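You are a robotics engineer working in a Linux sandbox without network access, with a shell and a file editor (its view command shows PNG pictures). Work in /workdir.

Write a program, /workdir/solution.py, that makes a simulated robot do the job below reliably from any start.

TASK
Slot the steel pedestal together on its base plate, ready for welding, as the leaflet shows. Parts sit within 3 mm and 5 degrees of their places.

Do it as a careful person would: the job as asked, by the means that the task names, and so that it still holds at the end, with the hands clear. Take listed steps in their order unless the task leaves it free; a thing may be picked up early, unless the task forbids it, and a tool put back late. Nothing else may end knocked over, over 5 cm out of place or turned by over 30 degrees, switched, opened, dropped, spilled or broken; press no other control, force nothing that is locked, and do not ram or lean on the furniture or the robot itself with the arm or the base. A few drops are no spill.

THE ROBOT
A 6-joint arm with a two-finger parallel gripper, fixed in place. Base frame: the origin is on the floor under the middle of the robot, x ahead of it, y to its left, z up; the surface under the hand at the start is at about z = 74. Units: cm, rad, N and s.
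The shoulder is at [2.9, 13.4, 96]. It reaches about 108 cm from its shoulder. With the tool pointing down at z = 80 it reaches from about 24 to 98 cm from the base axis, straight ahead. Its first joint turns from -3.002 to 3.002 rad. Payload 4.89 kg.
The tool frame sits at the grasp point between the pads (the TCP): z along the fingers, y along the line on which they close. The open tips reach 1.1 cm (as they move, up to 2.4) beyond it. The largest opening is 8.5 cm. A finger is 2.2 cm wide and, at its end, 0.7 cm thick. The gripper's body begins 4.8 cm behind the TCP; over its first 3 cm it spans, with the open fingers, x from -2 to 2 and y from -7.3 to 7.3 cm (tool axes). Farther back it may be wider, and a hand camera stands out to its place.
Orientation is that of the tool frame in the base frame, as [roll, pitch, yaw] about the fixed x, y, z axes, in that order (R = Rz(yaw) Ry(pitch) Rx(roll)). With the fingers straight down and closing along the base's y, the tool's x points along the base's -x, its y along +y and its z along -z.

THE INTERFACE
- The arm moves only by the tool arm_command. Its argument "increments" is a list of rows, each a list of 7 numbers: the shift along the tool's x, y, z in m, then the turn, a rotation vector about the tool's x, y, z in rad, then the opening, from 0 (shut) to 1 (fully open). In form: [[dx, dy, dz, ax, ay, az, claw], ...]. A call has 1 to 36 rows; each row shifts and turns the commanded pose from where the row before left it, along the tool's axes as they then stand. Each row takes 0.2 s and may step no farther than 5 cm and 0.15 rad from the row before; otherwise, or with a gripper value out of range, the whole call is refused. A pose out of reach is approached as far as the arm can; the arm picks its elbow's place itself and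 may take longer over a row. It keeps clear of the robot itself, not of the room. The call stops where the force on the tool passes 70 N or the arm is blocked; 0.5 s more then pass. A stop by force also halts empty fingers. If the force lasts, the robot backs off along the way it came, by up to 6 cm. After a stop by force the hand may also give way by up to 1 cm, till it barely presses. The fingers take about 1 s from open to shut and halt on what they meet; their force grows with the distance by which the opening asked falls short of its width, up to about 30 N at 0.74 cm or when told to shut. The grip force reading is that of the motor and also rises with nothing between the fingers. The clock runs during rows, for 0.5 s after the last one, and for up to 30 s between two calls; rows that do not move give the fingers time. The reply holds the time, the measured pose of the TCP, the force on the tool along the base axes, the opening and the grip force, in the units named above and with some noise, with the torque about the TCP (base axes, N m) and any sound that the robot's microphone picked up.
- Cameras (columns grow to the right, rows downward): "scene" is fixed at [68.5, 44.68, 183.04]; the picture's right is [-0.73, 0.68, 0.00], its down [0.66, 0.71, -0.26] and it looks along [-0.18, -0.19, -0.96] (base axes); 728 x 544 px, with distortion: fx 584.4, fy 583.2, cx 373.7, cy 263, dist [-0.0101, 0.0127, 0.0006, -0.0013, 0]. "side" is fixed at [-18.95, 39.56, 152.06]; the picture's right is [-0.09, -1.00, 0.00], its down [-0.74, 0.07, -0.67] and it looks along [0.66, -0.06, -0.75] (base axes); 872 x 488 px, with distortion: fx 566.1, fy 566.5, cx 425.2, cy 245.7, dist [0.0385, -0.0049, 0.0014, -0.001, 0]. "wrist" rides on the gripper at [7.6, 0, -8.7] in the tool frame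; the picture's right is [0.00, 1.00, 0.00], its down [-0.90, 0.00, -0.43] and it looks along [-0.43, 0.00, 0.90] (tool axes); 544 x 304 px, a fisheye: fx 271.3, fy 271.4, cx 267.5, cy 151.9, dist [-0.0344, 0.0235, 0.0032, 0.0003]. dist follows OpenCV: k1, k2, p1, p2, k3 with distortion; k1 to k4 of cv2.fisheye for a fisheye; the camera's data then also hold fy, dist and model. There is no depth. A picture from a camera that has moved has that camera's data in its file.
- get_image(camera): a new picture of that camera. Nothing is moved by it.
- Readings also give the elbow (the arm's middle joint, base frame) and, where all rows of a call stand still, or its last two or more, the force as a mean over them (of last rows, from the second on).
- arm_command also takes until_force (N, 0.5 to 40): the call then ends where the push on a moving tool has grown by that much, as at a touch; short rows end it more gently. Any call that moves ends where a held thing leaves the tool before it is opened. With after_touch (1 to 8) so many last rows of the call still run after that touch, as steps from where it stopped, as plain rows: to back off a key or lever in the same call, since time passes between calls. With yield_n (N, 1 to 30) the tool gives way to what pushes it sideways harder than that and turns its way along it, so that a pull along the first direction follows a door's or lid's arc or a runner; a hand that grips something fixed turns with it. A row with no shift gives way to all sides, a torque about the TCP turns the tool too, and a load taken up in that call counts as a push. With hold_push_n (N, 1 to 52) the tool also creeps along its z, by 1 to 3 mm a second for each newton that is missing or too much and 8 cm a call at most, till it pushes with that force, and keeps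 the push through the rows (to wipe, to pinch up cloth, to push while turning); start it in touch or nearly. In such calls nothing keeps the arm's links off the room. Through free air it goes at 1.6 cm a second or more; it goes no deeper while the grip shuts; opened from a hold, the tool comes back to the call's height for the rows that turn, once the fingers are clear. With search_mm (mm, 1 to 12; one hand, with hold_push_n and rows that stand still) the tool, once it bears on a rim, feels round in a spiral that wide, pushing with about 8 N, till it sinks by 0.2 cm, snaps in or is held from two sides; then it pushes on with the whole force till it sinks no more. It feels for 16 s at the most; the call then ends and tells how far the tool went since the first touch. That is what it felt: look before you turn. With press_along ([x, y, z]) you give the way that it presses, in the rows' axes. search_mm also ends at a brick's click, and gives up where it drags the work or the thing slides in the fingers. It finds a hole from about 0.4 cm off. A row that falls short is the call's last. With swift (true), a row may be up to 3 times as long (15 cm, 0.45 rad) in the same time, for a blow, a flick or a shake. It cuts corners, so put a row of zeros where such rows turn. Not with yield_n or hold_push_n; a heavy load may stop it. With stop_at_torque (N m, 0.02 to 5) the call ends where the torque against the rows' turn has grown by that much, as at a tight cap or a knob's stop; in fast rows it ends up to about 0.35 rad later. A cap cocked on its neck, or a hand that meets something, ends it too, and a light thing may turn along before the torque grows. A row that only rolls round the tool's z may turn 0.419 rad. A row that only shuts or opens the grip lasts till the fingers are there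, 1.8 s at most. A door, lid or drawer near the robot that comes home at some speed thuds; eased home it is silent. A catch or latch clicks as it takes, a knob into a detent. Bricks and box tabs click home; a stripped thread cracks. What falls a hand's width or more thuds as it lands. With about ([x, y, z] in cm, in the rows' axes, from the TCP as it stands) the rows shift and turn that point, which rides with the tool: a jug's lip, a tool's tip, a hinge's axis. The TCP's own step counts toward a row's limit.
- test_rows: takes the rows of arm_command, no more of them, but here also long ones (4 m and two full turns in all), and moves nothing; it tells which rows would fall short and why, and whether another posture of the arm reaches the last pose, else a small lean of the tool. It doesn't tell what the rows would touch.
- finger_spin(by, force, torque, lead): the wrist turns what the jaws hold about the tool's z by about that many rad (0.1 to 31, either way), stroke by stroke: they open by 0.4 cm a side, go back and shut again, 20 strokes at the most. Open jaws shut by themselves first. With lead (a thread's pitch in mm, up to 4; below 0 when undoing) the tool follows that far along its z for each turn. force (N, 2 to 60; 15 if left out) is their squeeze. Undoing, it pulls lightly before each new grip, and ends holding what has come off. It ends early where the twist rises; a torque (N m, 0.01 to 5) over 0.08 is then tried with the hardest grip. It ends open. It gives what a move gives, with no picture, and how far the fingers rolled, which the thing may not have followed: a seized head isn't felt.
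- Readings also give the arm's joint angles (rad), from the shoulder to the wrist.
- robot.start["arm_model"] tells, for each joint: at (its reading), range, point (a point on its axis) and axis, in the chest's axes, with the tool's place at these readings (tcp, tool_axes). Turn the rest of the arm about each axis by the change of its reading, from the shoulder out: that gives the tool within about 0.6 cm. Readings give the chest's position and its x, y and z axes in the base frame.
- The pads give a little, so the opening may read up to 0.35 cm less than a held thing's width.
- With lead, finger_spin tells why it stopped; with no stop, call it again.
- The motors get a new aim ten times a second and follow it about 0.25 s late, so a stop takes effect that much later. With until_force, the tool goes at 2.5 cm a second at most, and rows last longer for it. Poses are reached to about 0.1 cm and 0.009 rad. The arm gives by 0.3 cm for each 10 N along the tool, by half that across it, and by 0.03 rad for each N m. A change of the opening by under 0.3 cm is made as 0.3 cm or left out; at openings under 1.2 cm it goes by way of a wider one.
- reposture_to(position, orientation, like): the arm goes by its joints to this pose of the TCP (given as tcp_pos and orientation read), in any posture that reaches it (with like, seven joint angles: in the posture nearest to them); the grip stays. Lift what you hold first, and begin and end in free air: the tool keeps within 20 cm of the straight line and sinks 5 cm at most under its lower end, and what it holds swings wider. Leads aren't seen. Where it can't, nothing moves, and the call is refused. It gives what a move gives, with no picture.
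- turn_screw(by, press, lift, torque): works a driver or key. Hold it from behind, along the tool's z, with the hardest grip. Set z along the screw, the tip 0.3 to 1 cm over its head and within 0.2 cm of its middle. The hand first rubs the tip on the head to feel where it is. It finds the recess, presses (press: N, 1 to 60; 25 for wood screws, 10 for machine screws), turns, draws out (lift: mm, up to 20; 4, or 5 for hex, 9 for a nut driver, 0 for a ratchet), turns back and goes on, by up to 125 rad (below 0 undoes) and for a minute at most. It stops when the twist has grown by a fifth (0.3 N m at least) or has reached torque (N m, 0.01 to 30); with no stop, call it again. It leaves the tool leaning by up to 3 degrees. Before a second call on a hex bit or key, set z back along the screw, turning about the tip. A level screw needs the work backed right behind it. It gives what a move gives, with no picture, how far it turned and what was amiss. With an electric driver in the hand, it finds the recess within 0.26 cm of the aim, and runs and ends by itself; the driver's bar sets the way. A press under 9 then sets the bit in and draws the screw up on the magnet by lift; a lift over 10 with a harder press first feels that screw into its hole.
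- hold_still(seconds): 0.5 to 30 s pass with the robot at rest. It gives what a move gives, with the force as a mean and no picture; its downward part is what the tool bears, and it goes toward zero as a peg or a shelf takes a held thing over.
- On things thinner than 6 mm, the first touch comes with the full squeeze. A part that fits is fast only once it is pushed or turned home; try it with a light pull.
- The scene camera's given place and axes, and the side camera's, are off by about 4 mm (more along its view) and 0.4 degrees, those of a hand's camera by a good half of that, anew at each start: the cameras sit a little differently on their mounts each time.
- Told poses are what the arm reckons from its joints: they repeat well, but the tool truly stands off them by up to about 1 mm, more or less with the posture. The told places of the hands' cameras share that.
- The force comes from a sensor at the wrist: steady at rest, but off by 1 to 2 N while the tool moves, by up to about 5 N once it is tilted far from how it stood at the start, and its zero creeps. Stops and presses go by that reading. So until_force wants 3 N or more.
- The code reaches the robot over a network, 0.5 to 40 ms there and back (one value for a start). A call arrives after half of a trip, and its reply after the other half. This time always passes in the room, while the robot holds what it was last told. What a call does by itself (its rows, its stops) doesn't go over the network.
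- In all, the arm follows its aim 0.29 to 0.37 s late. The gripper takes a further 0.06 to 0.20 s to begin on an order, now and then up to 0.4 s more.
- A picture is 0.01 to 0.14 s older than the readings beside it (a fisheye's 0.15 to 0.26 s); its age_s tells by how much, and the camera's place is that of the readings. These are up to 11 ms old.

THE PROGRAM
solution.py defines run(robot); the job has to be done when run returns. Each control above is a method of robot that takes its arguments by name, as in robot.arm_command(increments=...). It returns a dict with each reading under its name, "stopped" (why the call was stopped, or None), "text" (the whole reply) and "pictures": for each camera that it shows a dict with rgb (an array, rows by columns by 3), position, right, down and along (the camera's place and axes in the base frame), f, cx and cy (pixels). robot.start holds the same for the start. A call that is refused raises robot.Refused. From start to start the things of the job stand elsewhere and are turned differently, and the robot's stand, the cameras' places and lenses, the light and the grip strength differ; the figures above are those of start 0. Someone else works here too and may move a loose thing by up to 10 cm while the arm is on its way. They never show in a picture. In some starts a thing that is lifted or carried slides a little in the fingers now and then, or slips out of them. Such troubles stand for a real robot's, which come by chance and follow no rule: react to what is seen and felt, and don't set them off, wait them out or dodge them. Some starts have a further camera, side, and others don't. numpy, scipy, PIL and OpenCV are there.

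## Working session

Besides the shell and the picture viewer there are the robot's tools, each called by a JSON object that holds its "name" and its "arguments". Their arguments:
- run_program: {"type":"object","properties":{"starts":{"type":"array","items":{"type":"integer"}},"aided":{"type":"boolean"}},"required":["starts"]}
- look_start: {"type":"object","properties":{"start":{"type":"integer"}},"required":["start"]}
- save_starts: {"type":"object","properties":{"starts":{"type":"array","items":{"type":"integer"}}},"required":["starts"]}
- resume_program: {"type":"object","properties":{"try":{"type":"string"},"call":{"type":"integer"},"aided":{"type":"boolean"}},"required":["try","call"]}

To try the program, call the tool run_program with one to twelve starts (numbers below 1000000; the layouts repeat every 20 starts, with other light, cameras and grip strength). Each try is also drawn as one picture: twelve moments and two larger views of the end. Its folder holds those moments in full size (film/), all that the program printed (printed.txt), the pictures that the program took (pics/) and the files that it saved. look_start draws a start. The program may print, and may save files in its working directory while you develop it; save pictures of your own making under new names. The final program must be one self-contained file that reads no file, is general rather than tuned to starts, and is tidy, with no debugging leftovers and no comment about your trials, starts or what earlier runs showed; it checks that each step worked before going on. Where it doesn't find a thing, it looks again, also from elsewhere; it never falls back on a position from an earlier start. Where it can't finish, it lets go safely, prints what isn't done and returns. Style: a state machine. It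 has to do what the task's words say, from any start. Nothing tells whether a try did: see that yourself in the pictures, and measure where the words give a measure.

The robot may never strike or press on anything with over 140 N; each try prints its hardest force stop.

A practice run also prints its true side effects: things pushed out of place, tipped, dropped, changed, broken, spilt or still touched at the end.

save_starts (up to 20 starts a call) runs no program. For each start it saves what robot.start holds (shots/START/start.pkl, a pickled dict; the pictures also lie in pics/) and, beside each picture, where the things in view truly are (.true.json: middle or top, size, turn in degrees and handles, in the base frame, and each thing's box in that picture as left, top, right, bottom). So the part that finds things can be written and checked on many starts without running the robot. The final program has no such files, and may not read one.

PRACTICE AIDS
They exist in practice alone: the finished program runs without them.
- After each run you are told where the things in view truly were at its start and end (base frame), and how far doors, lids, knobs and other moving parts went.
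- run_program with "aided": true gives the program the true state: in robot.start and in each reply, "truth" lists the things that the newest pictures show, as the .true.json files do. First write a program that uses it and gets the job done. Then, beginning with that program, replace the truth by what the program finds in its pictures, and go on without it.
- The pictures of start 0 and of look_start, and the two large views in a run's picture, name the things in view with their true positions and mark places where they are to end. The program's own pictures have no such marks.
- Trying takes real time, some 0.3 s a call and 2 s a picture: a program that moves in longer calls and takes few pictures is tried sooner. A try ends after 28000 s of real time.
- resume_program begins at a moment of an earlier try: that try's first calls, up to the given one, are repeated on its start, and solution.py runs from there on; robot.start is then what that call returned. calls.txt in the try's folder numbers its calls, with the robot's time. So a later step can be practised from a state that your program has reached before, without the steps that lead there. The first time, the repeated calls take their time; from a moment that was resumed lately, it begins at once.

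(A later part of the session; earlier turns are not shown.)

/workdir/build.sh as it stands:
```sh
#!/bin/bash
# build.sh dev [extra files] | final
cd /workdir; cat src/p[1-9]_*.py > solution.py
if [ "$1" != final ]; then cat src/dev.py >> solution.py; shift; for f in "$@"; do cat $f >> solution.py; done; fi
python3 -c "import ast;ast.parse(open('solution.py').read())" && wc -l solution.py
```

```bash
cd /workdir && cat src/p3_parts.py src/p4_arm.py
```

```text
# ---------------------------------------------------------------- the parts

UPRIGHT, LYING, UPSIDE_DOWN = 0.0, QUARTER, np.pi    # the ways to rest, as tilts about a part's x
FULL_OPENING = 8.5


def finger_reach(opening):
    """How far the fingertips stand beyond the TCP: they swing forward as they close."""
    return 2.4 - 5.715 + np.sqrt(5.715 ** 2 - (opening / 2 - 0.6) ** 2)


@dataclass(eq=False)
class Grip:
    tips: np.ndarray         # where the fingertips end up, with the tool's axes, in the part's frame
    width: float
    cost: float = 0.0
    shallow: bool = False    # it holds only if the tips go right down to what the part lies on

    @property
    def hand(self):
        return self.tips @ pose_of(z=-finger_reach(self.width))

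    @property
    def opening(self):
        return self.width + (1.0 if self.shallow else 1.5)


@dataclass(eq=False)
class Kind:
    name: str
    edges: np.ndarray
    rests: tuple
    grips: list
    seats: list
    stores: list
    depth: float             # how far it sinks into its opening
    spins: int = 2           # in how many positions round its z it looks the same

    def __post_init__(self):
        self.low, self.high = self.edges[:, :3].min(0), self.edges[:, :3].max(0)
        self.centre = (self.low + self.high) / 2
        self.turns = np.array([pose_of(yaw=2 * np.pi * i / self.spins) for i in range(self.spins)])

    def resting(self, rest):
        """Its pose when it rests that way on the bench, over the origin."""
        pose = pose_of(roll=rest) @ pose_of(*-self.centre)
        return shifted(pose, z=-carried(pose, self.edges[:, :3])[:, 2].min())

    def outline(self, pose):
        """The edges of the faces that look upward in that pose, and so are lighter than the rest."""
        face, beyond = self.edges[:, 3:6] @ pose[2, :3], self.edges[:, 6:] @ pose[2, :3]
        return self.edges[(face > 0.45) & (face - beyond > 0.35)]


def plate(name, right_half, spans, seats, stores, depth, holes=()):
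    """An upright plate, from the corners of its right half going up.

    It is pinched from above. Lying flat, it is taken by its edges at one of the spans (x, height).
    """
    corners = right_half + [(-x, z) for x, z in right_half[::-1]]
    edges = placed(pose_of(y=-0.2, roll=QUARTER), slab(corners, 0.4, holes))
    length, height = np.ptp(corners, axis=0)
    pinch = min(3.2, height - 0.8)
    grips = [Grip(hand_at(x, 0, -reach, 0), 0.4, abs(x) / 3 + (pinch - reach) / 2)
             for x in (0, -length / 5, length / 5) for reach in (pinch, 1.6)]
    across = [(x, -span / 2, 0, span) for x, span in spans] + [(0, -2.2, QUARTER, length)] * bool(length < 7)
    grips += [Grip(pose_of(x, 0, z, roll=-QUARTER) @ hand_at(0, 0, -0.18, heading + flip), span, abs(x) / 5 + heading / 4, True)
              for x, z, heading, span in across for flip in (0, np.pi)]
    return Kind(name, edges, (UPRIGHT, LYING), grips, seats, stores, depth)


def ring(name, radius, spigot, bore, seats):
    """A bored head on a spigot. Lying on its side, it is posed with its y upward."""
    flanks = [(side * (radius if z > -1.6 else spigot), 0, z, 0, 1, 0, side, 0, 0)
              for side in (-1, 1) for z in np.arange(-0.1, -2.5, -0.2)]
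    top, end, hole = circle(0, 0, radius - 0.03), circle(0, 0, spigot), circle(0, 0, bore, hole=True)
    edges = np.vstack([both_ways(top, underside(top, 1.6), underside(end, 2.5)), hole, underside(hole, 2.5), flanks])
    straight = [(hand_at(0, 0, -1.35, 0), 2 * radius, 0), (hand_at(0, 0, -0.8, 0), 2 * radius, 0.6),
                (hand_at(0, 0, -0.3, 0, np.pi), 2 * radius, 0), (hand_at(0.55, 0, -0.8, 0, QUARTER), 2 * radius, 0),
                (hand_at(0.55, 0, -1.25, 0, QUARTER) @ pose_of(yaw=QUARTER), 2.5, 0.5)]
    grips = [Grip(tips @ pose_of(yaw=flip) @ pose_of(x), width, cost + abs(x))
             for tips, width, cost in straight for flip in (0, np.pi) for x in (0, -0.5, 0.5)]
    grips += [Grip(hand_at(0, 0, 0, 0, lean) @ pose_of(z=1.35 - abs(lean)), 2 * radius) for lean in (-0.3, 0.2, 0.4)]
    grips += [Grip(hand_at(radius - 0.92, 0, z, 0, lean) @ pose_of(yaw=flip), 2 * radius)
              for z, lean in ((-1.4, QUARTER / 2), (-0.88, 3 * QUARTER / 2)) for flip in (0, np.pi)]
    return Kind(name, edges, (UPRIGHT, LYING, UPSIDE_DOWN), grips, seats, [], 0.9, spins=36)


WEB = plate("long web",
            [(2, -5), (2, -5.9), (4, -5.9), (4, -5), (7.5, -5), (7.5, 0), (5.72, 0), (5.72, -2.5), (5.28, -2.5),
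             (5.28, 0), (3.55, 0), (3.55, 0.5), (1.95, 0.5), (1.95, 0), (0.22, 0), (0.22, -2.5)],
            [(0, 5), (-5.6, 5), (5.6, 5)],
            [pose_of(0, y, 6.0) for y in (2, -2)], [pose_of(-28, y, 6.4) for y in (2, 7)], 0.9)
RIB = plate("cross rib", [(1.78, -5), (1.78, -2.5), (2.22, -2.5), (2.22, -5), (5.5, -5), (5.5, -3.75), (2.9, 0)],
            [(0, 5), (-2, 5), (2, 5)],
            [pose_of(x, 0, 6.0, QUARTER) for x in (0, -5.5, 5.5)], [pose_of(24.5, y, 5.4) for y in (-3, 2, 7)], 2.5)
END_PLATE = plate("end plate", [(1, -5.9), (1, -5), (2.9, -5), (2.9, 0)], [(0, 5.9), (-2.3, 5), (2.3, 5)],
                  [pose_of(x, 0, 6.0, QUARTER) for x in (7.77, -7.77)], [pose_of(x, -5, 6.4) for x in (-23, -33)], 0.9)
TOP_PLATE = Kind("top plate",
                 slab(rectangle(0, 0, 17, 5.6), 0.5,
                      [slot(x, y, 1.63, 0.43) for x in (-2.75, 2.75) for y in (-2, 2)]
                      + [slot(x, 0, 0.43, 1.64) for x in (-7, 7)] + [circle(x, 0, 0.87, hole=True) for x in (-2.75, 2.75)]),
                 (UPRIGHT,),
                 [Grip(hand_at(x, 0, -reach, 0), 5.6, abs(x) / 2 - reach, reach < 0.5)
                  for x in (1.7, -1.7, 3.8, -3.8, 7, -7) for reach in (1.05, 0.48)],
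                 [pose_of(0, 0, 6.5)], [pose_of(29.5, -11, 2.9)], 0.5)
BUSH = ring("wide bush", 1.25, 0.83, 0.5, [pose_of(x, 0, 8.1) for x in (-2.75, 2.75)])
LUG = plate("lifting lug",
            [(0.8, -3.8), (0.8, -3.3), (1.5, -3.3)]
            + [(1.5 * np.cos(a), 1.5 * np.sin(a) - 1.5) for a in np.radians(np.arange(0, 90, 12))], [(0, 3.8)],
            [pose_of(x, 0, 9.8, QUARTER) for x in (7, -7)], [pose_of(x, -11.5, 4.7) for x in (-24, -32)], 0.5,
            [circle(0, -1.5, 0.62, hole=True)])
BOSS = ring("corner boss", 1.0, 0.66, 0.4, [pose_of(x, y, 2.6) for x, y in CORNERS])
ORDER, RINGS = (WEB, RIB, END_PLATE, TOP_PLATE, BUSH, LUG, BOSS), (BUSH, BOSS)


@dataclass(eq=False)
class Part:
    kind: Kind
    pose: np.ndarray

    @property
    def middle(self):
        return carried(self.pose, self.kind.centre)

    @property
    def bottom(self):
        return carried(self.pose, self.kind.edges[:, :3])[:, 2].min()

    @property
    def box(self):
        return self.pose @ pose_of(*self.kind.centre), (self.kind.high - self.kind.low) / 2

    @property
    def rest(self):
        tilt = np.arccos(np.clip(self.pose[2, 2], -1, 1))
        return min(self.kind.rests, key=lambda rest: abs(rest - tilt))

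    def moved(self, x=0.0, y=0.0, z=0.0, yaw=0.0, pitch=0.0, roll=0.0):
        """The part shifted, and turned about its middle."""
        middle = self.middle
        return Part(self.kind, pose_of(*middle + (x, y, z), yaw, pitch, roll) @ shifted(self.pose, *-middle))

    def levelled(self):
        """The part resting squarely, if that is within what a measurement may be off."""
        yaw = np.arctan2(self.pose[1, 0], self.pose[0, 0])
        level = Part(self.kind, pose_of(yaw=yaw) @ self.kind.resting(self.rest))
        level = level.moved(*self.middle - level.middle)
        gaps = carried(level.pose, self.kind.edges[:, :3]) - carried(self.pose, self.kind.edges[:, :3])
        return level if norm(gaps, axis=1).max() < 0.3 else self

    def sits_at(self, pose):
        turn = min(norm(turn_between(self.pose @ turn, pose)) for turn in self.kind.turns)
        return norm(self.middle - Part(self.kind, pose).middle) < 0.45 and turn < 0.15


# ---------------------------------------------------------------- finding parts

ANY_WAY, ON_THE_LEVEL = (1, 1, 1, 0.2, 0.1, 0.1), (0.5, 0.5, 0, 0.05, 0, 0)


def measure(pictures, part, spread):
    """The part as fitted to the pictures from where it is expected, and the share of it that was seen."""
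    outline = part.kind.outline(part.pose)

    def views(numbers):
        expected = placed(part.moved(*numbers).pose, outline)
        return [(picture, expected) for picture in pictures]

    numbers, share = fit_edges(views, np.zeros(6), spread, bright_metal, (5, 3, 2, 1.5))
    return part.moved(*numbers), share


def looks_yellow(picture, part):
    outline = placed(part.pose, part.kind.outline(part.pose))
    inside = (outline[:, :3] - 0.2 * outline[:, 6:])[None]
    red, blue = (picture.sample(picture.rgb[..., i], inside, 0).mean() for i in (0, 2))
    return red - blue > 0.2 * (red + 10)


def sightings(picture, kind, place, radius, boxes):
    """What looks like such a part round a place, apart from the boxes: (score, part), best first."""
    found = []
    for rest in kind.rests:
        pose = shifted(kind.resting(rest), z=place[2])
        turn = 2 * np.pi if rest == LYING else 0 if kind in RINGS else np.pi
        fits = match_outline(picture, bright_metal, placed(pose, kind.outline(pose)), place, radius, turn, boxes)
        found += [(score, Part(kind, shift @ pose)) for score, shift in fits]
    found = [(score, part) for score, part in found if looks_yellow(picture, part) == (kind is BOSS)]
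    return sorted(found, key=lambda sighting: -sighting[0])


def identify(pictures, kind, place, boxes):
    """The part of that kind that the pictures agree on round a place, or None."""
    seen = sorted((sighting for picture in pictures for sighting in sightings(picture, kind, place, 4.5, boxes)),
                  key=lambda sighting: -sighting[0])
    fits = [measure(pictures, part, ANY_WAY) for rest in kind.rests
            for part in [part for _, part in seen if part.rest == rest][:4]]
    fits = [(part, share) for part, share in fits
            if part.bottom > -0.45 and share > (0.5 if kind in RINGS and part.rest == LYING else 0.65)]
    return max(fits, key=lambda fit: fit[1])[0] if fits else None


# ---------------------------------------------------------------- the arm

WRIST_CAMERA, WRIST_VIEW = np.array([7.6, 0, -8.7]), np.array([-0.43, 0, 0.9])
FIRST_AXIS, SHOULDER_OFFSET, WRIST_LINK, HAND_LENGTH = np.array([6.0, 0, 96]), 13.4, 10.0, 24.2


class Trouble(Exception):
    """A step did not go as planned."""


def row_between(a, b):
    return [*(inv(a) @ b)[:3, 3] / 100, *turn_between(a, b)]


class Arm:
    """The robot's arm and cameras, spoken to in the work frame."""

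    def __init__(self, robot):
        self.robot = robot
        self.reading = robot.start
        self.frame = pose_of(z=BENCH_HEIGHT)
        self.mount = np.eye(4)
        self.bias = np.zeros(3)
        self.eyes = []
        self.aim = self.pose
        self.opening = min(self.width, FULL_OPENING)
        self.fixed_cameras = [name for name in robot.start["pictures"] if name != "wrist"]

    @property
    def told(self):
        return pose_of(*self.reading["tcp_pos"], *self.reading["orientation"][::-1])

    @property
    def pose(self):
        return inv(self.frame) @ shifted(self.told, *self.bias)

    @property
    def width(self):
        return self.reading["width"]

    def rebase(self, change):
        self.frame = self.frame @ change
        self.aim = inv(change) @ self.aim

    # ---- what it can reach

    def posture(self, poses):
        """How far out from the shoulder and how far over it the forearm ends, and the last joint's angle."""
        poses = self.frame @ poses
        x, y, z = (poses[..., :3, i] for i in range(3))
        wrist = poses[..., :3, 3] - HAND_LENGTH * z - FIRST_AXIS
        bearing = (np.arctan2(wrist[..., 1], wrist[..., 0])
                   - np.arcsin(np.minimum(1, SHOULDER_OFFSET / norm(wrist[..., :2], axis=-1))))
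        outward = np.stack([np.cos(bearing), np.sin(bearing), 0 * bearing], -1)
        link = np.cross(np.cross([0, 0, 1], outward), z)
        end = wrist + WRIST_LINK * link / (norm(link, axis=-1, keepdims=True) + 1e-9)
        return (end * outward).sum(-1), end[..., 2], np.arctan2(-(link * y).sum(-1), (link * x).sum(-1))

    def twist(self, poses):
        return self.posture(poses)[2]

    def reaches(self, poses):
        out, up, twist = self.posture(poses)
        return (out > 10) & (np.hypot(out, up) < 78.5) & (abs(twist) < 2.85)

    def turning(self, start, goal, shares):
        """Poses that far from start to goal, turned the way round that the last joint allows."""
        roll = self.twist(goal) - self.twist(start)
        swing = turn_between(start, goal @ pose_of(yaw=-roll))
        poses = start + np.multiply.outer(shares, goal - start)
        turns = Rotation.from_rotvec(np.outer(shares, swing)) * Rotation.from_rotvec(np.outer(shares, [0, 0, roll]))
        poses[:, :3, :3] = start[:3, :3] @ turns.as_matrix()
        return poses

    def can_visit(self, *goals):
        """Asks the robot whether it could go through these poses."""
        poses = [self.aim]
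        for goal in goals:
            poses += list(self.turning(poses[-1], goal, np.arange(1, 6) / 5))
        rows = [[*map(float, row_between(a, b)), 0.0] for a, b in zip(poses, poses[1:])]
        try:
            return not self.robot.test_rows(increments=rows).get("would fall short")
        except self.robot.Refused:
            return False

    # ---- seeing

    def picture(self, data):
        picture = Picture(data)
        return picture.posed(inv(self.frame) @ picture.pose)

    def look(self, camera="wrist"):
        data = self.robot.get_image(camera=camera)["pictures"][camera]
        picture = self.picture(data)
        if camera != "wrist":
            return picture
        self.eyes.append((self.told, np.array(data["position"])))
        return picture.posed(picture.pose @ self.mount)

    def find_bias(self):
        """How far the TCP's readings lie, sideways, from where the wrist camera's places put it."""
        terms = np.vstack([np.c_[told[:2, :3], np.eye(2)] for told, _ in self.eyes] + [[0, 0, 1, 0, 0]])
        gaps = np.concatenate([eye[:2] - told[:2, 3] for told, eye in self.eyes] + [WRIST_CAMERA[2:]])
        self.bias[:2] = np.linalg.lstsq(terms, gaps, rcond=None)[0][3:]

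    # ---- moving

    def send(self, goals, step, still=0, **options):
        """Runs rows through these poses; gives why they were stopped, or None."""
        rows, claw = [], float(np.clip(self.opening / FULL_OPENING, 0, 1))
        for goal in goals:
            for pose in poses_between(self.aim, goal, step):
                rows.append([*map(float, row_between(self.aim, pose)), claw])
                self.aim = pose
        rows += [[0.0] * 6 + [claw]] * still
        for first in range(0, len(rows), 36):
            try:
                self.reading = self.robot.arm_command(increments=rows[first:first + 36], **options)
            except self.robot.Refused as refusal:
                self.aim = self.pose
                raise Trouble(refusal)
            if self.reading["stopped"]:
                self.aim = self.pose
                return self.reading["stopped"]
        return None

    def move(self, *goals, step=4.0, still=0):
        """Goes through free air by way of these poses."""
        stopped = self.send(goals, step, still)
        pose = self.pose
        gap, turn = self.aim[:3, 3] - pose[:3, 3], turn_between(pose, self.aim)
        if stopped or norm(gap) > 2.0 or norm(turn) > 0.2:
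            self.aim = pose
            raise Trouble(stopped or "the arm fell short of its aim")
        self.aim = shifted(pose, *np.clip(gap, -0.07, 0.07))
        self.aim[:3, :3] = pose[:3, :3] @ Rotation.from_rotvec(np.clip(turn, -0.005, 0.005)).as_matrix()

    def feel(self, goal, force, step=0.25):
        """Goes slowly toward a pose; tells whether a touch stopped it."""
        stopped = self.send([goal], step, until_force=force)
        if stopped and "left the tool" in stopped:
            raise Trouble(stopped)
        return bool(stopped)

    def settle(self, goal):
        """Corrects what the last move left between the hand and this pose."""
        for _ in range(3):
            turned = norm(turn_between(self.pose, goal)) > 0.006
            if not turned and abs(self.pose[:2, 3] - goal[:2, 3]).max() < 0.045:
                break
            self.aim = self.pose if turned else shifted(self.aim, *(self.pose - self.aim)[:3, 3])
            self.move(goal, still=1)

    def grip(self, opening):
        self.opening = opening
        self.send([], 1.0, still=3)
```

```bash
cd /workdir && cat src/p5_plan.py
```

```text
# ---------------------------------------------------------------- room for the hand

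LOAD_FLOOR, TRAVEL, HIGH = 3.2, 15.5, 36.0
RELEASE_GAP = 0.9
SCOOP_SLOPE, SCOOP_OPENING, SCOOP_DEPTH = np.radians(40), 2.4, 1.05
SPOTS = [(-28, -1.5, RACK_TOP), (-28, 4.5, RACK_TOP), (24.5, -0.5, RACK_TOP), (24.5, 4.5, RACK_TOP),
         (0, -14, 0), (29.5, -11, 2.4)]


def hand_spheres(*openings):
    """Balls (x, y, z, radius) in the tool frame that cover the hand at these openings."""
    side = []
    for opening in openings:
        half, tip = opening / 2, finger_reach(opening)
        side += ([(x, half + 0.35, tip - z, 0.35) for x in (-0.75, 0, 0.75) for z in (0.35, 0.9)]
                 + [(x, half + 0.6, tip - z, 0.6) for x in (-0.5, 0.5) for z in (1.6, 2.4, 3.2)]
                 + [(x, half + 1.9, tip - 5.3, 1.3) for x in (-0.7, 0.7)]
                 + [(0, y, z, 2.0) for y in (1.5, 4.1 + 0.28 * half) for z in (-6.3, -8.5)])
    body = ([(0, 0, z, 4.5) for z in (-10, -14, -18)]
            + [(0, 0, -24, 7.0), (8.2, 0, -10, 2.3), (5, 0, -12, 2.2), (-4.8, 0, -11.5, 3.0)])
    return np.array(side + [(x, -y, z, radius) for x, y, z, radius in side] + body)


def part_spheres(kind, pose=np.eye(4)):
    """Balls that cover a part in that pose."""
    axes = [np.linspace(low + 0.2, high - 0.2, int((high - low) / 1.2 + 1.5)) for low, high in zip(kind.low, kind.high)]
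    points = carried(pose, list(product(*axes)))
    return np.c_[points, np.full(len(points), 0.2)]


def clearance(poses, spheres, boxes):
    """For each pose, the least gap between the balls that ride on it and the boxes (pose, half sizes)."""
    centres = spheres[:, :3] @ poses[:, :3, :3].transpose(0, 2, 1) + poses[:, None, :3, 3]
    least = np.full(len(poses), np.inf)
    for pose, half in boxes:
        beyond = abs((centres - pose[:3, 3]) @ pose[:3, :3]) - half
        gaps = norm(np.maximum(beyond, 0), axis=-1) + np.minimum(beyond.max(-1), 0) - spheres[:, 3]
        least = np.minimum(least, gaps.min(-1))
    return least


def looking_at(point, heading, distance, lean=0.0):
    """The hand's pose that has the point in the middle of the wrist picture."""
    return hand_at(*point, heading, lean) @ pose_of(*(-WRIST_VIEW * distance - WRIST_CAMERA))


def raised(part, angle):
    """The pose of a flat plate whose top edge has been raised by that angle, about its bottom edge."""
    hinge = pose_of(0, part.kind.low[1], part.kind.low[2])
    return part.pose @ hinge @ pose_of(roll=-angle) @ inv(hinge)


def scoop_poses(part, grip):
    """The hand with one finger under a flat plate's top edge, and where it has lifted that edge."""
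    pinch = shifted(grip.hand, z=-SCOOP_DEPTH - grip.tips[2, 3])
    under = pose_of(y=-0.2, roll=-SCOOP_SLOPE) @ pose_of(y=SCOOP_OPENING / 2 - 0.1)
    return part.pose @ under @ pinch, raised(part, SCOOP_SLOPE) @ pinch


def ledges(kind):
    """Flat poses on the racks in which a plate's top edge sticks out over the bench."""
    flat = kind.resting(LYING)
    flat = shifted(flat, y=-flat[1, 3] - (1.3 if kind is LUG else 1.5), z=RACK_TOP)
    poses = []
    for (x, y, *sides), quarter in product(RACKS, range(4)):
        along, across = np.roll(sides, quarter)
        play = along / 2 - min(kind.high[0] + 0.5, 5.5)
        poses += [pose_of(x, y, 0, quarter * QUARTER) @ shifted(flat, offset, -across / 2)
                  for offset in np.linspace(-play, play, 7)]
    return poses


@dataclass
class Plan:
    grip: Grip
    goal: Part
    scoop: bool = False


class Planner:
    """Knows what stands where, and finds grips, places and ways that leave the hand room."""

    def __init__(self, arm):
        self.arm = arm
        self.leaflet = None
        self.base = np.eye(4)
        self.loose = [Part(kind, pose) for kind in ORDER for pose in kind.stores]
        self.empty = [Part(kind, pose) for kind in ORDER for pose in kind.seats]
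        self.seated = []

    def move_base(self, base):
        for seat in self.empty + self.seated:
            seat.pose = base @ inv(self.base) @ seat.pose
        self.base = base

    def fixtures(self):
        return [BENCH_BOX, (self.base @ BASE_BOX[0], BASE_BOX[1]), *RACK_BOXES]

    def obstacles(self, but=None):
        parts = [part.box for part in self.loose + self.seated if part is not but]
        return self.fixtures() + leaflet_boxes(self.leaflet) + parts

    def known_above(self, level, but=None):
        """The boxes of the known things that would hide or mimic a part resting at that level."""
        return leaflet_boxes(self.leaflet) + [part.box for part in self.loose + self.seated
                                              if part is not but and part.pose[2, 3] > level + 0.5]

    def support(self, x, y):
        """The height of the bench, base plate or rack at that place."""
        return max(pose[2, 3] + half[2] for pose, half in self.fixtures()
                   if (abs(carried(inv(pose), (x, y, 0))[:2]) < half[:2]).all())

    def rate(self, hands, spheres, part=None):
        """How well these poses suit the hand; minus infinity for those that it can't take."""
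        arm, merits = self.arm, np.full(len(hands), -np.inf)
        lean = np.arccos(np.clip(-hands[:, 2, 2], -1, 1))
        which = np.flatnonzero((lean < 1.0) & arm.reaches(hands) & arm.reaches(shifted(hands, z=8)))
        hands = shifted(hands[which], z=0.2)
        room = np.minimum(clearance(hands, spheres, self.obstacles(part)),
                          clearance(hands, spheres, leaflet_boxes(self.leaflet)) - 1.0)
        merits[which] = np.where(room > 0.12, np.minimum(room, 0.8) - lean[which] - 0.1 * abs(arm.twist(hands)), -np.inf)
        return merits

    # ---- grips and goals

    def plan(self, part):
        """A grip and a goal for the part: its seat if it can be, else a rest that is nearer to that."""
        kind, seats = part.kind, [seat for seat in self.empty if seat.kind is part.kind]
        flat = part.rest == LYING and kind not in RINGS
        grip = flat and self.scoop_grip(part)
        if grip:
            plan = self.pair(Part(kind, raised(part, QUARTER)), [(0, grip)], seats, part)
            if plan:
                return Plan(plan.grip, plan.goal, scoop=True)
        picks = []
        for grip in kind.grips:
            merits = self.rate(part.pose @ kind.turns @ grip.hand, hand_spheres(grip.opening, grip.width), part)
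            if merits.max() > -np.inf:
                picks.append((merits.max() - grip.cost, replace(grip, tips=kind.turns[merits.argmax()] @ grip.tips)))
        better = (self.free(part, ledges(kind)) if flat else
                  self.spots(part, part.rest - QUARTER) if part.rest != UPRIGHT else seats)
        return self.pair(part, picks, better, part, flat) or self.pair(part, picks, self.spots(part, part.rest), part)

    def free(self, part, poses, margin=0.1):
        """The part in those of the poses where it would touch nothing but what it rests on."""
        room = clearance(shifted(np.array(poses), z=0.2), part_spheres(part.kind), self.obstacles(part))
        others = [other.box for other in self.loose + self.seated if other is not part]
        apart = clearance(np.array(poses), part_spheres(part.kind), others)
        return [Part(part.kind, pose) for pose, *gaps in zip(poses, room, apart) if gaps[0] > 0.1 and gaps[1] > margin]

    def spots(self, part, rest):
        """Places with room all round where the part could be put down that way."""
        poses = [pose_of(x, y, z, yaw) @ part.kind.resting(rest) for x, y, z in SPOTS
                 for yaw in np.radians((0, -45, 45, -90, 90) if rest == LYING else (0,))
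                 if (z <= RACK_TOP or part.kind is TOP_PLATE) and np.hypot(*part.middle[:2] - (x, y)) > 2]
        return self.free(part, poses, margin=2.0)

    def pair(self, part, picks, goals, but, scoopable=False):
        """The best plan that takes the part with one of the picks (merit, grip) to one of the goals."""
        if not goals:
            return None
        turns, options = part.kind.turns, []
        poses = np.array([goal.pose @ turns for goal in goals]).reshape(-1, 4, 4)
        ways = norm(poses[:, :3, 3] - part.pose[:3, 3], axis=1)
        for merit, grip in picks:
            merits = merit - ways / 200 + self.rate(poses @ grip.hand, hand_spheres(grip.width + RELEASE_GAP, grip.width), but)
            for goal, row in zip(goals, merits.reshape(len(goals), -1)):
                if row.max() > -np.inf:
                    options.append((row.max(), grip, goal, goal.pose @ turns[row.argmax()]))
        for _, grip, goal, pose in sorted(options, key=lambda option: -option[0]):
            if scoopable and not self.scoop_grip(goal, but):
                continue
            if self.arm.can_visit(part.pose @ grip.hand, pose @ grip.hand):
                goal.pose = pose
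                return Plan(grip, goal)
        return None

    def scoop_grip(self, part, but=None):
        """The pinch with which a finger gets under the top edge of this flat plate, or None."""
        for turn in part.kind.turns:
            grip = replace(part.kind.grips[0], tips=turn @ part.kind.grips[0].tips)
            under, lifted = scoop_poses(part, grip)
            hands = np.array([under @ pose_of(z=-4), under, lifted, raised(part, QUARTER) @ grip.hand])
            if self.rate(hands, hand_spheres(SCOOP_OPENING), but or part).min() > -np.inf and self.arm.can_visit(*hands):
                return grip
        return None

    # ---- views and ways

    def viewpoint(self, point, heading, distance):
        """A free pose from which the wrist camera looks at the point, as nearly as wished."""
        options = list(product((0, -0.3, 0.3, -0.7, 0.7), (0, 0.25, 0.5, 0.75), (0, 4, 9, 15)))
        hands = np.array([looking_at(point, heading + turn, distance + back, lean) for turn, lean, back in options])
        spheres = hand_spheres(FULL_OPENING)
        spheres[:, 3] += 1.5
        merits = self.rate(hands, spheres) - [abs(turn) + back / 12 for turn, _, back in options]
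        return hands[merits.argmax()] if merits.max() > -np.inf else None

    def route(self, goal, least, part=None, held=None):
        """Poses that lead up, across and down to a goal. A load is kept low and is led round the pedestal."""
        arm, start = self.arm, self.arm.aim
        spheres, boxes = hand_spheres(arm.opening), self.obstacles(part if held is not None else None)
        if held is not None:
            spheres = np.vstack([spheres, part_spheres(part.kind, held)])
            boxes.append(block(0, 0, 400, 400, LOAD_FLOOR))
        samples = arm.turning(start, goal, np.linspace(0, 1, 9))
        angle = sum(norm(turn_between(a, b)) for a, b in zip(samples, samples[1:]))

        def clear(poses):
            return (clearance(poses, spheres, boxes) > 1.0) & arm.reaches(poses)

        def over(pose):
            heights = np.arange(max(pose[2, 3], least), HIGH, 0.5)
            free = heights[clear(np.array([at_height(pose, z) for z in heights]).reshape(-1, 4, 4))]
            return free[0] if len(free) else max(pose[2, 3], HIGH)

        def along(corners, step):
            """Poses along a line of corners (x, y, z, share of the turn)."""
            points = []
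            for a, b in zip(corners, corners[1:]):
                count = int(np.ceil(max(norm((b - a)[:3]) / step, (b - a)[3] * angle / 0.13)))
                points += list(np.linspace(a, b, count + 1)[1:])
            points = np.array(points or corners[-1:])
            poses = arm.turning(start, goal, points[:, 3])
            poses[:, :3, 3] = points[:, :3]
            return poses

        def cost(corners):
            return norm(np.diff(corners[:, :3], axis=0), axis=1) @ (corners[1:, 2] + corners[:-1, 2]) ** 2

        (x0, y0, z0), (x1, y1, z1) = start[:3, 3], goal[:3, 3]
        near = max(0.0, 1 - 11 / (np.hypot(x1 - x0, y1 - y0) + 1e-6))
        ways = [[], [(x0 + near * (x1 - x0), y0 + near * (y1 - y0), near)]]
        for lane in (-12, 12):
            ways += [[(x0, lane, 0.3)], [(x1, lane, 1)], [(x0, lane, 0.3), (x1, lane, 1)]]
        first, last, routes = over(start), over(goal), []
        for level, way in product(np.arange(min(first, last), max(HIGH, first, last) + 2, 2.0), ways):
            corners = [(x0, y0, z0, 0), (x0, y0, max(first, level), 0), *((x, y, level, share) for x, y, share in way)]
            x, y, z, share = corners[-1]
            routes.append(np.array(corners + [(x, y, max(last, z), share), (x1, y1, max(last, level), 1), (x1, y1, z1, 1)]))
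        routes.sort(key=cost)
        high = np.array([(x0, y0, z0, 0), (x0, y0, HIGH, 0), (x1, y1, HIGH, 1), (x1, y1, z1, 1)])
        return along(next((route for route in routes if clear(along(route[1:-1], 1.5)).all()), high), 3.0)
```

```bash
cd /workdir && cat src/p6_job.py src/dev.py
```

```text
# ---------------------------------------------------------------- the job

MOST_SLIDE = 2.3
LOW_LEVEL, PEDESTAL_LEVEL = 0.7, 6.2
STRETCHES = [(x, y, LOW_LEVEL) for x in (-42, -20, 2, 24, 46) for y in (-13, 5, 21)] + [(0, 0, PEDESTAL_LEVEL)]


@dataclass(eq=False)
class Lead:
    """A place to look at: for a part of one kind, or with no kind for whatever is missing."""
    promise: float
    place: np.ndarray
    kind: Kind = None
    heading: float = QUARTER


class Job:
    """The state machine: each state does one step, checks it and gives the next state."""

    def __init__(self, robot):
        self.arm = Arm(robot)
        self.world = Planner(self.arm)
        self.overview = [self.arm.picture(data) for data in robot.start["pictures"].values()]
        self.leads = []
        self.given_up = []
        self.part = self.plan = self.held = self.lead = None
        self.tries = Counter()

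    def run(self):
        state = self.survey
        while state:
            try:
                state = state()
            except Trouble as trouble:
                print("trouble:", trouble)
                state = self.recover
        for seat in self.world.empty:
            print(f"not done: a {seat.kind.name} is not in its place")

    def count(self, what):
        """How often this has been tried before."""
        self.tries[what] += 1
        return self.tries[what] - 1

    # ---- helpers

    def travel(self, goal, least=0.0):
        self.arm.move(*self.world.route(goal, least, self.part, self.held), still=2)

    def view(self, place, headings, distance):
        """Pictures of a place from those of these sides that the arm can get to."""
        self.arm.opening, pictures = FULL_OPENING, []
        for heading in headings:
            hand = self.world.viewpoint(place, heading, distance)
            if hand is not None:
                self.travel(hand)
                pictures.append(self.arm.look())
        return pictures

    def missing(self, kind):
        return sum(seat.kind is kind for seat in self.world.empty) > sum(part.kind is kind for part in self.world.loose)

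    def begin_search(self, near):
        """Lists the stretches of the bench to look over, the nearest first and each from three sides."""
        self.leads = [lead for lead in self.leads if lead.kind]
        self.leads += [Lead(promise - np.hypot(x - near[0], y - near[1]) / 1e4, np.array([x, y, z]), None, QUARTER + turn)
                       for x, y, z in STRETCHES for promise, turn in ((0.62, 0), (0.45, -0.8), (0.3, 0.8))]

    def lose(self, *places):
        """Forgets where the present part is; it is looked for at these places first."""
        self.world.loose.remove(self.part)
        self.begin_search(places[0])
        self.leads += [Lead(1.0, np.array([x, y, LOW_LEVEL]), self.part.kind) for x, y, _ in places]
        self.part = self.held = None

    def find(self, kind, place, but=None):
        """Looks closely at a place from three sides; gives the part of that kind that lies there, or None."""
        world = self.world
        pictures = self.view(place + (0, 0, kind.resting(UPRIGHT)[2, 3] / 3), QUARTER + np.array([-0.9, 0, 0.9]), 23)
        part = len(pictures) > 1 and identify(pictures, kind, place, world.known_above(place[2], but))
        if not part or any(norm(part.middle - other.middle) < 1 for other in world.loose + world.seated if other is not but):
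            return None
        store = next((pose for pose in kind.stores if part.sits_at(pose)), None)
        if store is not None:
            return Part(kind, store)
        part = part.levelled()
        gap = world.support(*part.middle[:2]) - part.bottom
        if abs(gap) < 0.3 and abs(part.pose[2, 2] - np.cos(part.rest)) < 1e-6:
            part = part.moved(z=gap)
        return measure(pictures, part, ON_THE_LEVEL)[0]

    def follow_base(self, picture):
        """Measures the base plate, which lies loose; tells whether it was seen."""
        world = self.world

        def fit(base):
            numbers, share = fit_edges(
                lambda numbers: [(picture, placed(base @ pose_of(*numbers), BASE_BORDER))],
                (0, 0, BASE_TOP, 0), (0.5, 0.5, 0, 0.05), dull_steel, (5, 3, 2, 1.5))
            return shifted(base @ pose_of(*numbers), z=-BASE_TOP), share

        base, share = fit(world.base)
        if share < 0.25:
            rim = placed(shifted(world.base, *-world.base[:3, 3]) @ pose_of(z=BASE_TOP), BASE_RIM)
            fits = [fit(shift @ shifted(world.base, *-world.base[:3, 3]))
                    for _, shift in match_outline(picture, not_bench, rim, world.base[:3, 3], 11, np.pi)]
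            base, share = max(fits, key=lambda fit: fit[1], default=(base, 0))
            if share < 0.5:
                return False
        seat = carried(inv(world.base), self.plan.goal.middle)
        if norm(carried(base, seat) - self.plan.goal.middle) > 0.08:
            world.move_base(base)
        return True

    def probe(self, hand, ways, enough, bottom):
        """Lowers the part at places ever farther round the hand's, till the hand gets down far enough."""
        arm, top = self.arm, self.arm.pose[2, 3] + 0.4
        offsets = sorted(product(np.arange(-4, 5) * 0.11, repeat=len(ways)), key=norm)[:29]
        for offset in offsets:
            spot = shifted(at_height(hand, top), *np.dot(offset, ways))
            arm.move(at_height(arm.aim, top), spot, step=0.8, still=1)
            arm.settle(spot)
            touched = arm.feel(at_height(arm.aim, bottom), 5, step=0.2)
            if enough < arm.pose[2, 3] < top - 0.65 < enough + self.part.kind.depth:
                arm.feel(at_height(arm.aim, bottom), 14, step=0.2)
            if arm.pose[2, 3] < enough:
                return touched
        return False

    # ---- states

    def survey(self):
        """Finds the fixture and the leaflet; looks from further places while it doesn't."""
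        arm, attempt = self.arm, self.count("survey")
        if attempt > 4:
            return self.finish
        arm.move(at_height(arm.aim, HIGH))
        if attempt:
            bearing = (0.7, 0.0, 1.4, -0.7)[attempt - 1]
            lookout = pose_of(yaw=bearing) @ hand_at(45, 0, BENCH_HEIGHT + HIGH + 5, 0)
            arm.move(*arm.turning(arm.aim, inv(arm.frame) @ lookout, [0.33, 0.67, 1]), still=2)
            self.overview += [arm.look(camera) for camera in ("wrist", *arm.fixed_cameras)]
        fixture, score = find_fixture([picture.posed(pose_of(z=-BENCH_HEIGHT) @ arm.frame @ picture.pose)
                                       for picture in self.overview])
        if score < 0.6:
            return self.survey
        self.rebase(inv(arm.frame) @ pose_of(z=BENCH_HEIGHT) @ fixture)
        arm.move(*arm.turning(arm.aim, hand_at(0, -8, HIGH, QUARTER, 0.2), [0.33, 0.67, 1]), still=2)
        self.overview += [arm.look(camera) for camera in ("wrist", *arm.fixed_cameras)]
        self.world.leaflet, score = find_leaflet(self.overview)
        return self.calibrate if score > 0.15 else self.survey

    def rebase(self, change):
        self.arm.rebase(change)
        self.overview = [picture.posed(inv(change) @ picture.pose) for picture in self.overview]
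        if self.world.leaflet is not None:
            self.world.leaflet = inv(change) @ self.world.leaflet

    def calibrate(self):
        """Measures the base plate and how the wrist camera sits, from several sides and a touch."""
        arm, middle = self.arm, (0, 0, BASE_TOP)
        arm.mount, arm.opening = np.eye(4), FULL_OPENING
        pictures = []

        def take(heading, distance, aside=0.0):
            self.travel(shifted(looking_at(middle, np.radians(heading), distance), x=aside))
            pictures.append(arm.look())

        def views(numbers, outline=BASE_OUTLINE):
            plate_edges = placed(pose_of(*numbers[:4]), outline)
            return [(picture.posed(picture.pose @ pose_of(*numbers[4:])), plate_edges) for picture in pictures]

        take(90, 28)
        spread = [3, 3, 0.3, 0.1] + [0] * 6
        numbers, _ = fit_edges(lambda numbers: views(numbers, BASE_RIM), [*middle] + [0] * 7, spread, not_bench, (24, 12, 6))
        numbers, share = fit_edges(views, numbers, spread, dull_steel, (5, 3, 2))
        if share < 0.5:
            return self.survey
        middle = (*numbers[:2], BASE_TOP)
        for side in ((0, 25), (0, 19), (90, 21, -13), (90, 21, 13), (170, 25), (170, 19), (90, 18)):
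            take(*side)
        arm.find_bias()
        arm.grip(0)
        reach = finger_reach(0)
        tips_down = hand_at(*middle[:2], BASE_TOP + reach, QUARTER)
        arm.move(shifted(tips_down, z=1.5))
        if not arm.feel(shifted(tips_down, z=-1.5), 4, step=0.1):
            return self.survey
        numbers[2] = arm.pose[2, 3] - reach
        arm.move(shifted(arm.aim, z=3))
        spread = [3, 3, 0, 0.1, 1, 1, 1, 0.02, 0.02, 0.02]
        numbers, share = fit_edges(views, numbers, spread, dull_steel, (8, 5, 3, 2, 1.5))
        if share < 0.6:
            return self.survey
        arm.mount = pose_of(*numbers[4:])
        self.rebase(pose_of(*numbers[:4]) @ pose_of(z=-BASE_TOP))
        self.begin_search(RACKS[1])
        return self.choose

    def choose(self):
        """Looks for what is missing; then takes the next part in the leaflet's order."""
        world = self.world
        kinds = [seat.kind for seat in world.empty if seat.kind not in self.given_up]
        if not kinds:
            return self.finish
        wanted = [kind for kind in kinds if self.missing(kind)]
        self.leads = [lead for lead in self.leads if lead.kind in wanted or wanted and not lead.kind]
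        if self.leads:
            self.lead = max(self.leads, key=lambda lead: lead.promise)
            self.leads.remove(self.lead)
            return self.examine if self.lead.kind else self.scan
        kind = kinds[0]
        if self.count(kind) < 8 + 4 * len(kind.seats):
            for self.part in [part for part in world.loose if part.kind is kind]:
                self.plan = world.plan(self.part)
                if self.plan:
                    return self.approach
        self.given_up.append(kind)
        return self.choose if ORDER.index(kind) > ORDER.index(TOP_PLATE) else self.finish

    def scan(self):
        """Looks over a stretch of the bench and notes what resembles a missing part."""
        place = self.lead.place
        for picture, kind in product(self.view(place, [self.lead.heading], 29), filter(self.missing, ORDER)):
            noted = []
            for score, part in sightings(picture, kind, place, 13, self.world.known_above(place[2])):
                spot = np.array([*part.middle[:2], place[2]])
                if score > 0.4 and len(noted) < 4 and all(norm(spot - lead.place) > 2.5 for lead in noted):
                    noted.append(Lead(score, spot, kind))
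            self.leads += noted
        return self.choose

    def examine(self):
        """Follows up a lead."""
        kind, place = self.lead.kind, self.lead.place
        self.leads = [lead for lead in self.leads if lead.kind is not kind or norm(lead.place - place) > 1.2]
        part = self.find(kind, place)
        if part and any(part.sits_at(seat.pose) for seat in self.world.empty if seat.kind is kind):
            seat = next(seat for seat in self.world.empty if seat.kind is kind and part.sits_at(seat.pose))
            self.world.empty.remove(seat)
            self.world.seated.append(seat)
        elif part:
            self.world.loose.insert(0, part)
        return self.choose

    def approach(self):
        """Comes to the part and measures it afresh, since it may have been moved."""
        arm, part, grip = self.arm, self.part, self.plan.grip
        arm.opening = SCOOP_OPENING if self.plan.scoop else grip.opening
        hand = scoop_poses(part, grip)[0] if self.plan.scoop else part.pose @ grip.hand
        self.travel(hand @ pose_of(z=-4.5), TRAVEL)
        found, share = measure([arm.look()], part, ON_THE_LEVEL)
        shift = carried(inv(part.pose), found.middle) - part.kind.centre
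        edge_on = part.rest == UPRIGHT and part.kind not in (TOP_PLATE, *RINGS)
        if share < 0.35 or (abs(shift[1]) > 0.25 if edge_on else norm(shift) > 0.4):
            self.lose(part.middle)
            return self.choose
        if not edge_on and part.rest == UPRIGHT:
            part.pose = found.pose
        return self.scoop if self.plan.scoop else self.grasp

    def scoop(self):
        """Lifts a flat plate's top edge with one finger, grips it and swings it upright."""
        arm, part, grip = self.arm, self.part, self.plan.grip
        under, lifted = scoop_poses(part, grip)
        arm.settle(under @ pose_of(z=-4.5))
        arm.feel(under, 5, step=0.3)
        if norm((arm.pose - under)[:3, 3]) > 0.5:
            raise Trouble("the finger did not get under the plate")
        arm.move(lifted, step=0.25)
        self.close(grip)
        held = inv(lifted) @ raised(part, SCOOP_SLOPE)
        swing = [shifted(raised(part, angle) @ inv(held), z=0.6) for angle in np.linspace(SCOOP_SLOPE, QUARTER, 12)]
        arm.move(*swing, still=1)
        if not arm.feel(shifted(arm.aim, z=-2), 4, step=0.15):
            raise Trouble("the plate did not come to stand")
        part.pose = raised(part, QUARTER)
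        arm.grip(grip.width + RELEASE_GAP)
        return self.grasp

    def close(self, grip):
        self.arm.grip(0)
        if abs(self.arm.width - grip.width) > 0.3:
            raise Trouble("the grip missed")

    def grasp(self):
        """Goes in along the fingers, closes them and lifts the part clear."""
        arm, grip = self.arm, self.plan.grip
        hand = self.part.pose @ grip.hand
        start = hand @ pose_of(z=(inv(hand) @ arm.pose)[2, 3] + 0.3)
        arm.move(start, still=1)
        arm.settle(start)
        growth = finger_reach(grip.width) - finger_reach(arm.opening)
        if grip.shallow:
            arm.move(hand @ pose_of(z=-0.8), step=0.6)
        touched = arm.feel(hand @ pose_of(z=(growth + 0.3) * grip.shallow), 5, step=0.1 if grip.shallow else 0.5)
        if (inv(hand) @ arm.pose)[2, 3] < -0.5:
            raise Trouble("the fingers met something")
        if touched or grip.shallow:
            arm.move(arm.pose @ pose_of(z=-growth))
        self.close(grip)
        x, _, z = (inv(arm.pose) @ hand)[:3, 3]
        self.held = pose_of(x, 0, z) @ inv(grip.hand)
        arm.move(shifted(arm.aim, z=2), step=0.5)
        return self.carry

    def carry(self):
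        """Takes the part to just over its goal."""
        arm, world, goal = self.arm, self.world, self.plan.goal
        if goal not in world.empty:
            self.travel(shifted(goal.pose @ inv(self.held), z=3.2))
            return self.set_down
        entry = 5.1 if goal.kind in (RIB, END_PLATE) else goal.kind.depth
        self.travel(shifted(goal.pose @ inv(self.held), z=entry + 3.2))
        before, picture = goal.middle, arm.look()
        if not self.follow_base(picture):
            self.travel(hand_at(0, -4, 28, QUARTER))
            if not self.follow_base(arm.look()) or self.count("base") > 3:
                return self.finish
            return self.carry
        if norm(goal.middle - before) > 1:
            return self.carry
        if goal.kind is TOP_PLATE:
            found, share = measure([picture], Part(TOP_PLATE, arm.pose @ self.held), (0.3, 0.3, 0.3, 0.01, 0.05, 0.05))
            if share > 0.6:
                self.held = inv(arm.pose) @ found.pose
        return self.insert

    def insert(self):
        """Touches down beside the opening, which shows how the part has slid, and then feels it home."""
        arm, seat = self.arm, self.plan.goal
        kind, hand = seat.kind, seat.pose @ inv(self.held)
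        along, across, home = seat.pose[:3, 0], seat.pose[:3, 1], hand[2, 3]
        aside = self.world.base[:3, 1] if kind in (RIB, TOP_PLATE) else (seat.pose - self.world.base)[:3, 3] * (1, 1, 0)
        hover = arm.aim[2, 3]
        beside = shifted(hand, *0.6 * aside / norm(aside))
        if self.probe(beside, [across], home + kind.depth + MOST_SLIDE, home + kind.depth - 1.5):
            home = arm.pose[2, 3] - kind.depth
            if self.probe(hand, [along] if kind is RIB else [along, across], home + 0.2, home - 0.6):
                return self.release
        arm.move(at_height(arm.aim, hover), step=0.8)
        return self.put_aside

    def put_aside(self):
        """Finds a place to put the held part down, so that it can be gripped anew."""
        part = Part(self.part.kind, self.arm.pose @ self.held)
        self.plan = self.world.pair(part, [(0, self.plan.grip)], self.world.spots(self.part, part.rest), self.part)
        return self.carry if self.plan else self.finish

    def set_down(self):
        self.arm.feel(shifted(self.plan.goal.pose @ inv(self.held), z=-0.8), 4, step=0.15)
        return self.release

    def release(self):
        arm, world, goal = self.arm, self.world, self.plan.goal
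        arm.grip(self.plan.grip.width + RELEASE_GAP)
        if goal in world.empty:
            world.loose.remove(self.part)
            world.empty.remove(goal)
            world.seated.append(goal)
            self.part = self.held = None
        else:
            self.lose(goal.middle)
        arm.move(arm.aim @ pose_of(z=-4), step=1.0)
        return self.inspect if goal in world.seated else self.choose

    def inspect(self):
        """Checks that the part has stayed in its seat."""
        arm, world, seat = self.arm, self.world, self.plan.goal
        arm.move(shifted(arm.aim, z=4), still=2)
        found, share = measure([arm.look()], seat, ON_THE_LEVEL)
        if share < 0.35 or not found.sits_at(seat.pose):
            found = self.find(seat.kind, np.array([*seat.middle[:2], seat.bottom]), seat)
            if found and not found.sits_at(seat.pose):
                world.seated.remove(seat)
                world.empty.append(seat)
                world.empty.sort(key=lambda seat: ORDER.index(seat.kind))
                world.loose.insert(0, found)
        return self.choose

    def recover(self):
        """Gets clear after a trouble. A part that is still held goes on; any other is looked for anew."""
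        arm = self.arm
        if self.count("recover") > 25:
            return self.finish
        if self.held is not None and abs(arm.width - self.plan.grip.width) < 0.3:
            arm.move(shifted(arm.aim, z=6), step=1.0)
            return self.carry if self.count(self.part) < 2 else self.put_aside
        if self.part in self.world.loose:
            self.lose(arm.pose[:3, 3], self.part.middle)
        arm.grip(min(FULL_OPENING, max(arm.width + RELEASE_GAP, arm.opening)))
        arm.move(arm.aim @ pose_of(z=-4), step=1.0)
        return self.choose if self.leads or self.tries["survey"] == 0 or self.world.leaflet is not None else self.survey

    def finish(self):
        """Puts down what is still held and takes the hand clear."""
        arm = self.arm
        if self.held is not None:
            arm.send([at_height(arm.aim, 2.5)], 0.3, until_force=4)
            arm.grip(min(FULL_OPENING, arm.width + RELEASE_GAP))
        arm.send([at_height(arm.aim, max(arm.aim[2, 3], 22))], 2.0)
        return None


def run(robot):
    Job(robot).run()


# ======== development hooks (not part of the program)
import time as _time, io as _io
_buf = _io.StringIO(); _print = print
def print(*a): _print(*a, file=_buf)
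_J = {}
def _r(a, n=2): return np.round(np.array(a, float), n).tolist()
def _ypr(P): return _r(np.degrees(Rotation.from_matrix(P[:3, :3]).as_euler("xyz"))[::-1], 1)
def _desc(p): return p and f"{p.kind.name} {_r(p.middle)} ypr {_ypr(p.pose)}"
def _hand(P): return f"{_r(P[:3, 3], 1)} lean {np.degrees(np.arccos(np.clip(-P[2, 2], -1, 1))):.0f} twist {np.degrees(_J['job'].arm.twist(P)):.0f}"
def _wrap(name, show, cls=None):
    f = getattr(cls, name) if cls else globals()[name]
    def g(*a, **k):
        r = f(*a, **k); s = show(r, a)
        if s is not None: print("    ", name, s)
        return r
    if cls: setattr(cls, name, g)
    else: globals()[name] = g
_wrap("fit_edges", lambda r, a: (_r(r[0], 3), round(float(r[1]), 2)) if _J["state"] in ("calibrate", "approach", "carry", "inspect") else None)
_wrap("find_fixture", lambda r, a: (_r(r[0][:3, 3]), _ypr(r[0]), round(float(r[1]), 2)))
_wrap("find_leaflet", lambda r, a: (_r(r[0][:3, 3]), _ypr(r[0]), round(float(r[1]), 2)))
_wrap("sightings", lambda r, a: (a[1].name, [(round(float(s), 2), _r(p.middle[:2], 0), round(p.rest, 1)) for s, p in r[:5]]) if _J["state"] == "scan" else None)
_wrap("find", lambda r, a: (a[1].name, _r(a[2], 1), _desc(r), r and _true(r)), Job)
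_wrap("plan", lambda r, a: (_desc(a[1]), r and ("scoop" if r.scoop else "", "pick", _hand(a[1].pose @ r.grip.hand), "w", r.grip.width, "tips", _r(r.grip.tips[:3, 3]), "to", _desc(r.goal), _hand(r.goal.pose @ r.grip.hand))), Planner)
_wrap("move_base", lambda r, a: (_r(a[1][:2, 3]), _ypr(a[1])[0]), Planner)
_wrap("find_bias", lambda r, a: _r(a[0].bias, 3), Arm)
def _true(part):
    J = _J["job"]; T = _J.get("truth")
    c = [(carried(inv(J.arm.frame), t["centre"]), t) for t in T or [] if part.kind.name in t["name"]]
    if not c: return ""
    q, t = min(c, key=lambda c: norm(c[0] - part.middle))
    return f"TRUE-exp {_r(q - part.middle)} at {_r(q)} yaw {t['yaw']} tilt {t['tilt']}"
class _Spy:
    def __init__(s, r): s._r = r; s.n = 0; s.log = []
    def __getattr__(s, k):
        v = getattr(s._r, k)
        if k in ("start", "Refused") or not callable(v): return v
        def f(**kw):
            if k == "arm_command" and "inject" in _J: kw = _J["inject"](kw)
            o = v(**kw); s.n += 1; J = _J.get("job")
            if k == "test_rows":
                if o.get("would fall short"): print("     test_rows:", str(o["would fall short"])[:200])
            elif k == "get_image" and J:
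                A = J.arm; p = J.part or (J.plan and J.plan.goal if _J["state"] == "inspect" else None); _J["truth"] = o.get("truth")
                s.log.append(dict(n=s.n, cam=kw["camera"], frame=A.frame.copy(), mount=A.mount.copy(), tcp=A.pose, held=None if J.held is None else J.held.copy(), state=_J.get("state"),
                                  kind=p and p.kind.name, part=p and p.pose.copy(), truth=o.get("truth"), width=A.width, leaflet=J.world.leaflet))
                msg = _true(Part(p.kind, A.pose @ J.held) if J.held is not None else p) if p else ""
                print(f"   [{s.n}] pic {kw['camera']} tcp {_r(A.pose[:3, 3])} {msg}")
            elif J and (o.get("stopped") or "until_force" in kw or norm(o["contact_force"][:2]) > 5 or _J["state"] in ("scoop", "release")):
                P = inv(J.arm.frame) @ pose_of(*(o["tcp_pos"] + J.arm.bias), *o["orientation"][::-1])
                print(f"   [{s.n}] t={o['clock']} {kw.get('until_force', '')} at {_r(P[:3, 3])} F {o['contact_force']} M {o['moment']} w {o['width']} | {str(o['stopped']).split(';')[0].replace('stopped in row','r').replace('the force on the tool changed by as much as was asked','F')}")
            return o
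        return f
def _state(name):
    f = getattr(Job, name)
    def g(self):
        _J["state"] = name
        if name != "choose": print(f"== {name} {self.part.kind.name if self.part else ''} call {self.arm.robot.n} t={self.arm.reading.get('clock')} w={self.arm.width}" + (f" lead {self.lead.promise:.2f} {_r(self.lead.place, 1)}" if name in ("scan", "examine") else ""))
        return f(self)
    setattr(Job, name, g)
for _n in "survey calibrate choose scan examine approach scoop grasp carry insert put_aside set_down release inspect recover finish".split():
    if hasattr(Job, _n): _state(_n)
_probe = Job.probe
def _pr(s, hand, ways, enough, bottom):
    n = s.arm.robot.n; r = _probe(s, hand, ways, enough, bottom)
    print("     PROBE", s.part.kind.name, r, "off", _r((s.arm.pose - hand)[:3, 3]), "calls", s.arm.robot.n - n); return r
Job.probe = _pr
def run(robot):
    import pickle, traceback
    spy = _Spy(robot); job = _J["job"] = Job(spy); t = _time.time(); _J["state"] = ""
    try:
        if "setup" in _J: _J["setup"](job)
        job.run()
    except Exception: print("CRASH", traceback.format_exc())
    print("END real", round(_time.time() - t), "s; calls", spy.n, "pics", len(spy.log), "left", [s.kind.name for s in job.world.empty])
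    pickle.dump(spy.log, open("log.pkl", "wb"))
    open("full.txt", "w").write(_buf.getvalue())
    _print("\n".join(l[:130] for l in _buf.getvalue().split("\n") if l.startswith(("trouble", "END", "not done", "CRASH", "Trace", "  File", "NOTE")) or "Error" in l)[-1200:])
```

```bash
cd /workdir && ./build.sh dev && cat lg.py | head -60 && ls runs | tail -5
```

```text
1454 solution.py
import pickle,json,glob,sys,os
exec(''.join(open(f).read() for f in sorted(glob.glob('/workdir/src/p[1-9]_*.py'))))
np.set_printoptions(precision=3,suppress=True,linewidth=170)
def rawpic(path):
    d=json.load(open(path[:-4]+'.json')); d['rgb']=cv2.imread(path)[:,:,::-1]; return Picture(d)
def runlog(name):
    d=f'/workdir/runs/{name}'; L=pickle.load(open(d+'/log.pkl','rb'))
    files=sorted(f for f in glob.glob(d+'/pics/*.png') if not os.path.basename(f).startswith('000'))
    assert len(files)==len(L),(len(files),len(L))
    for e,f in zip(L,files): e['file']=f
    return L
def pic(e):
    p=rawpic(e['file']); return p.posed(inv(e['frame'])@p.pose@(e['mount'] if e['cam']=='wrist' else np.eye(4)))
def dots(p,P,col=(255,0,0),im=None,r=1,s=1,g=.75):
    if im is None: im=cv2.resize((255*(p.rgb/255)**g).astype('u1'),None,fx=s,fy=s,interpolation=cv2.INTER_CUBIC)
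    for q in p.project(P):
        cv2.circle(im,tuple(int((x+.5)*s) for x in np.clip(q,-1e4,1e4)),r,col,-1)
    return im
def sheet(ims,cols,out,scale=1):
    ims=[cv2.resize(i,None,fx=scale,fy=scale,interpolation=cv2.INTER_AREA if scale<1 else cv2.INTER_CUBIC) for i in ims]
    H=max(i.shape[0] for i in ims);W=max(i.shape[1] for i in ims)
    ims=[np.pad(i,((0,H-i.shape[0]),(0,W-i.shape[1]),(0,0))) for i in ims]
    while len(ims)%cols: ims.append(ims[0]*0)
    cv2.imwrite(out,np.vstack([np.hstack(ims[i:i+cols]) for i in range(0,len(ims),cols)])[:,:,::-1])
def label(im,t): cv2.putText(im,str(t),(3,14),0,.5,(255,255,0),1); return im
def ypr(P): return np.degrees(Rotation.from_matrix(P[:3,:3]).as_euler('xyz'))[::-1]
011_start107
011_start108
011_start109
011_start110
011_start111
```

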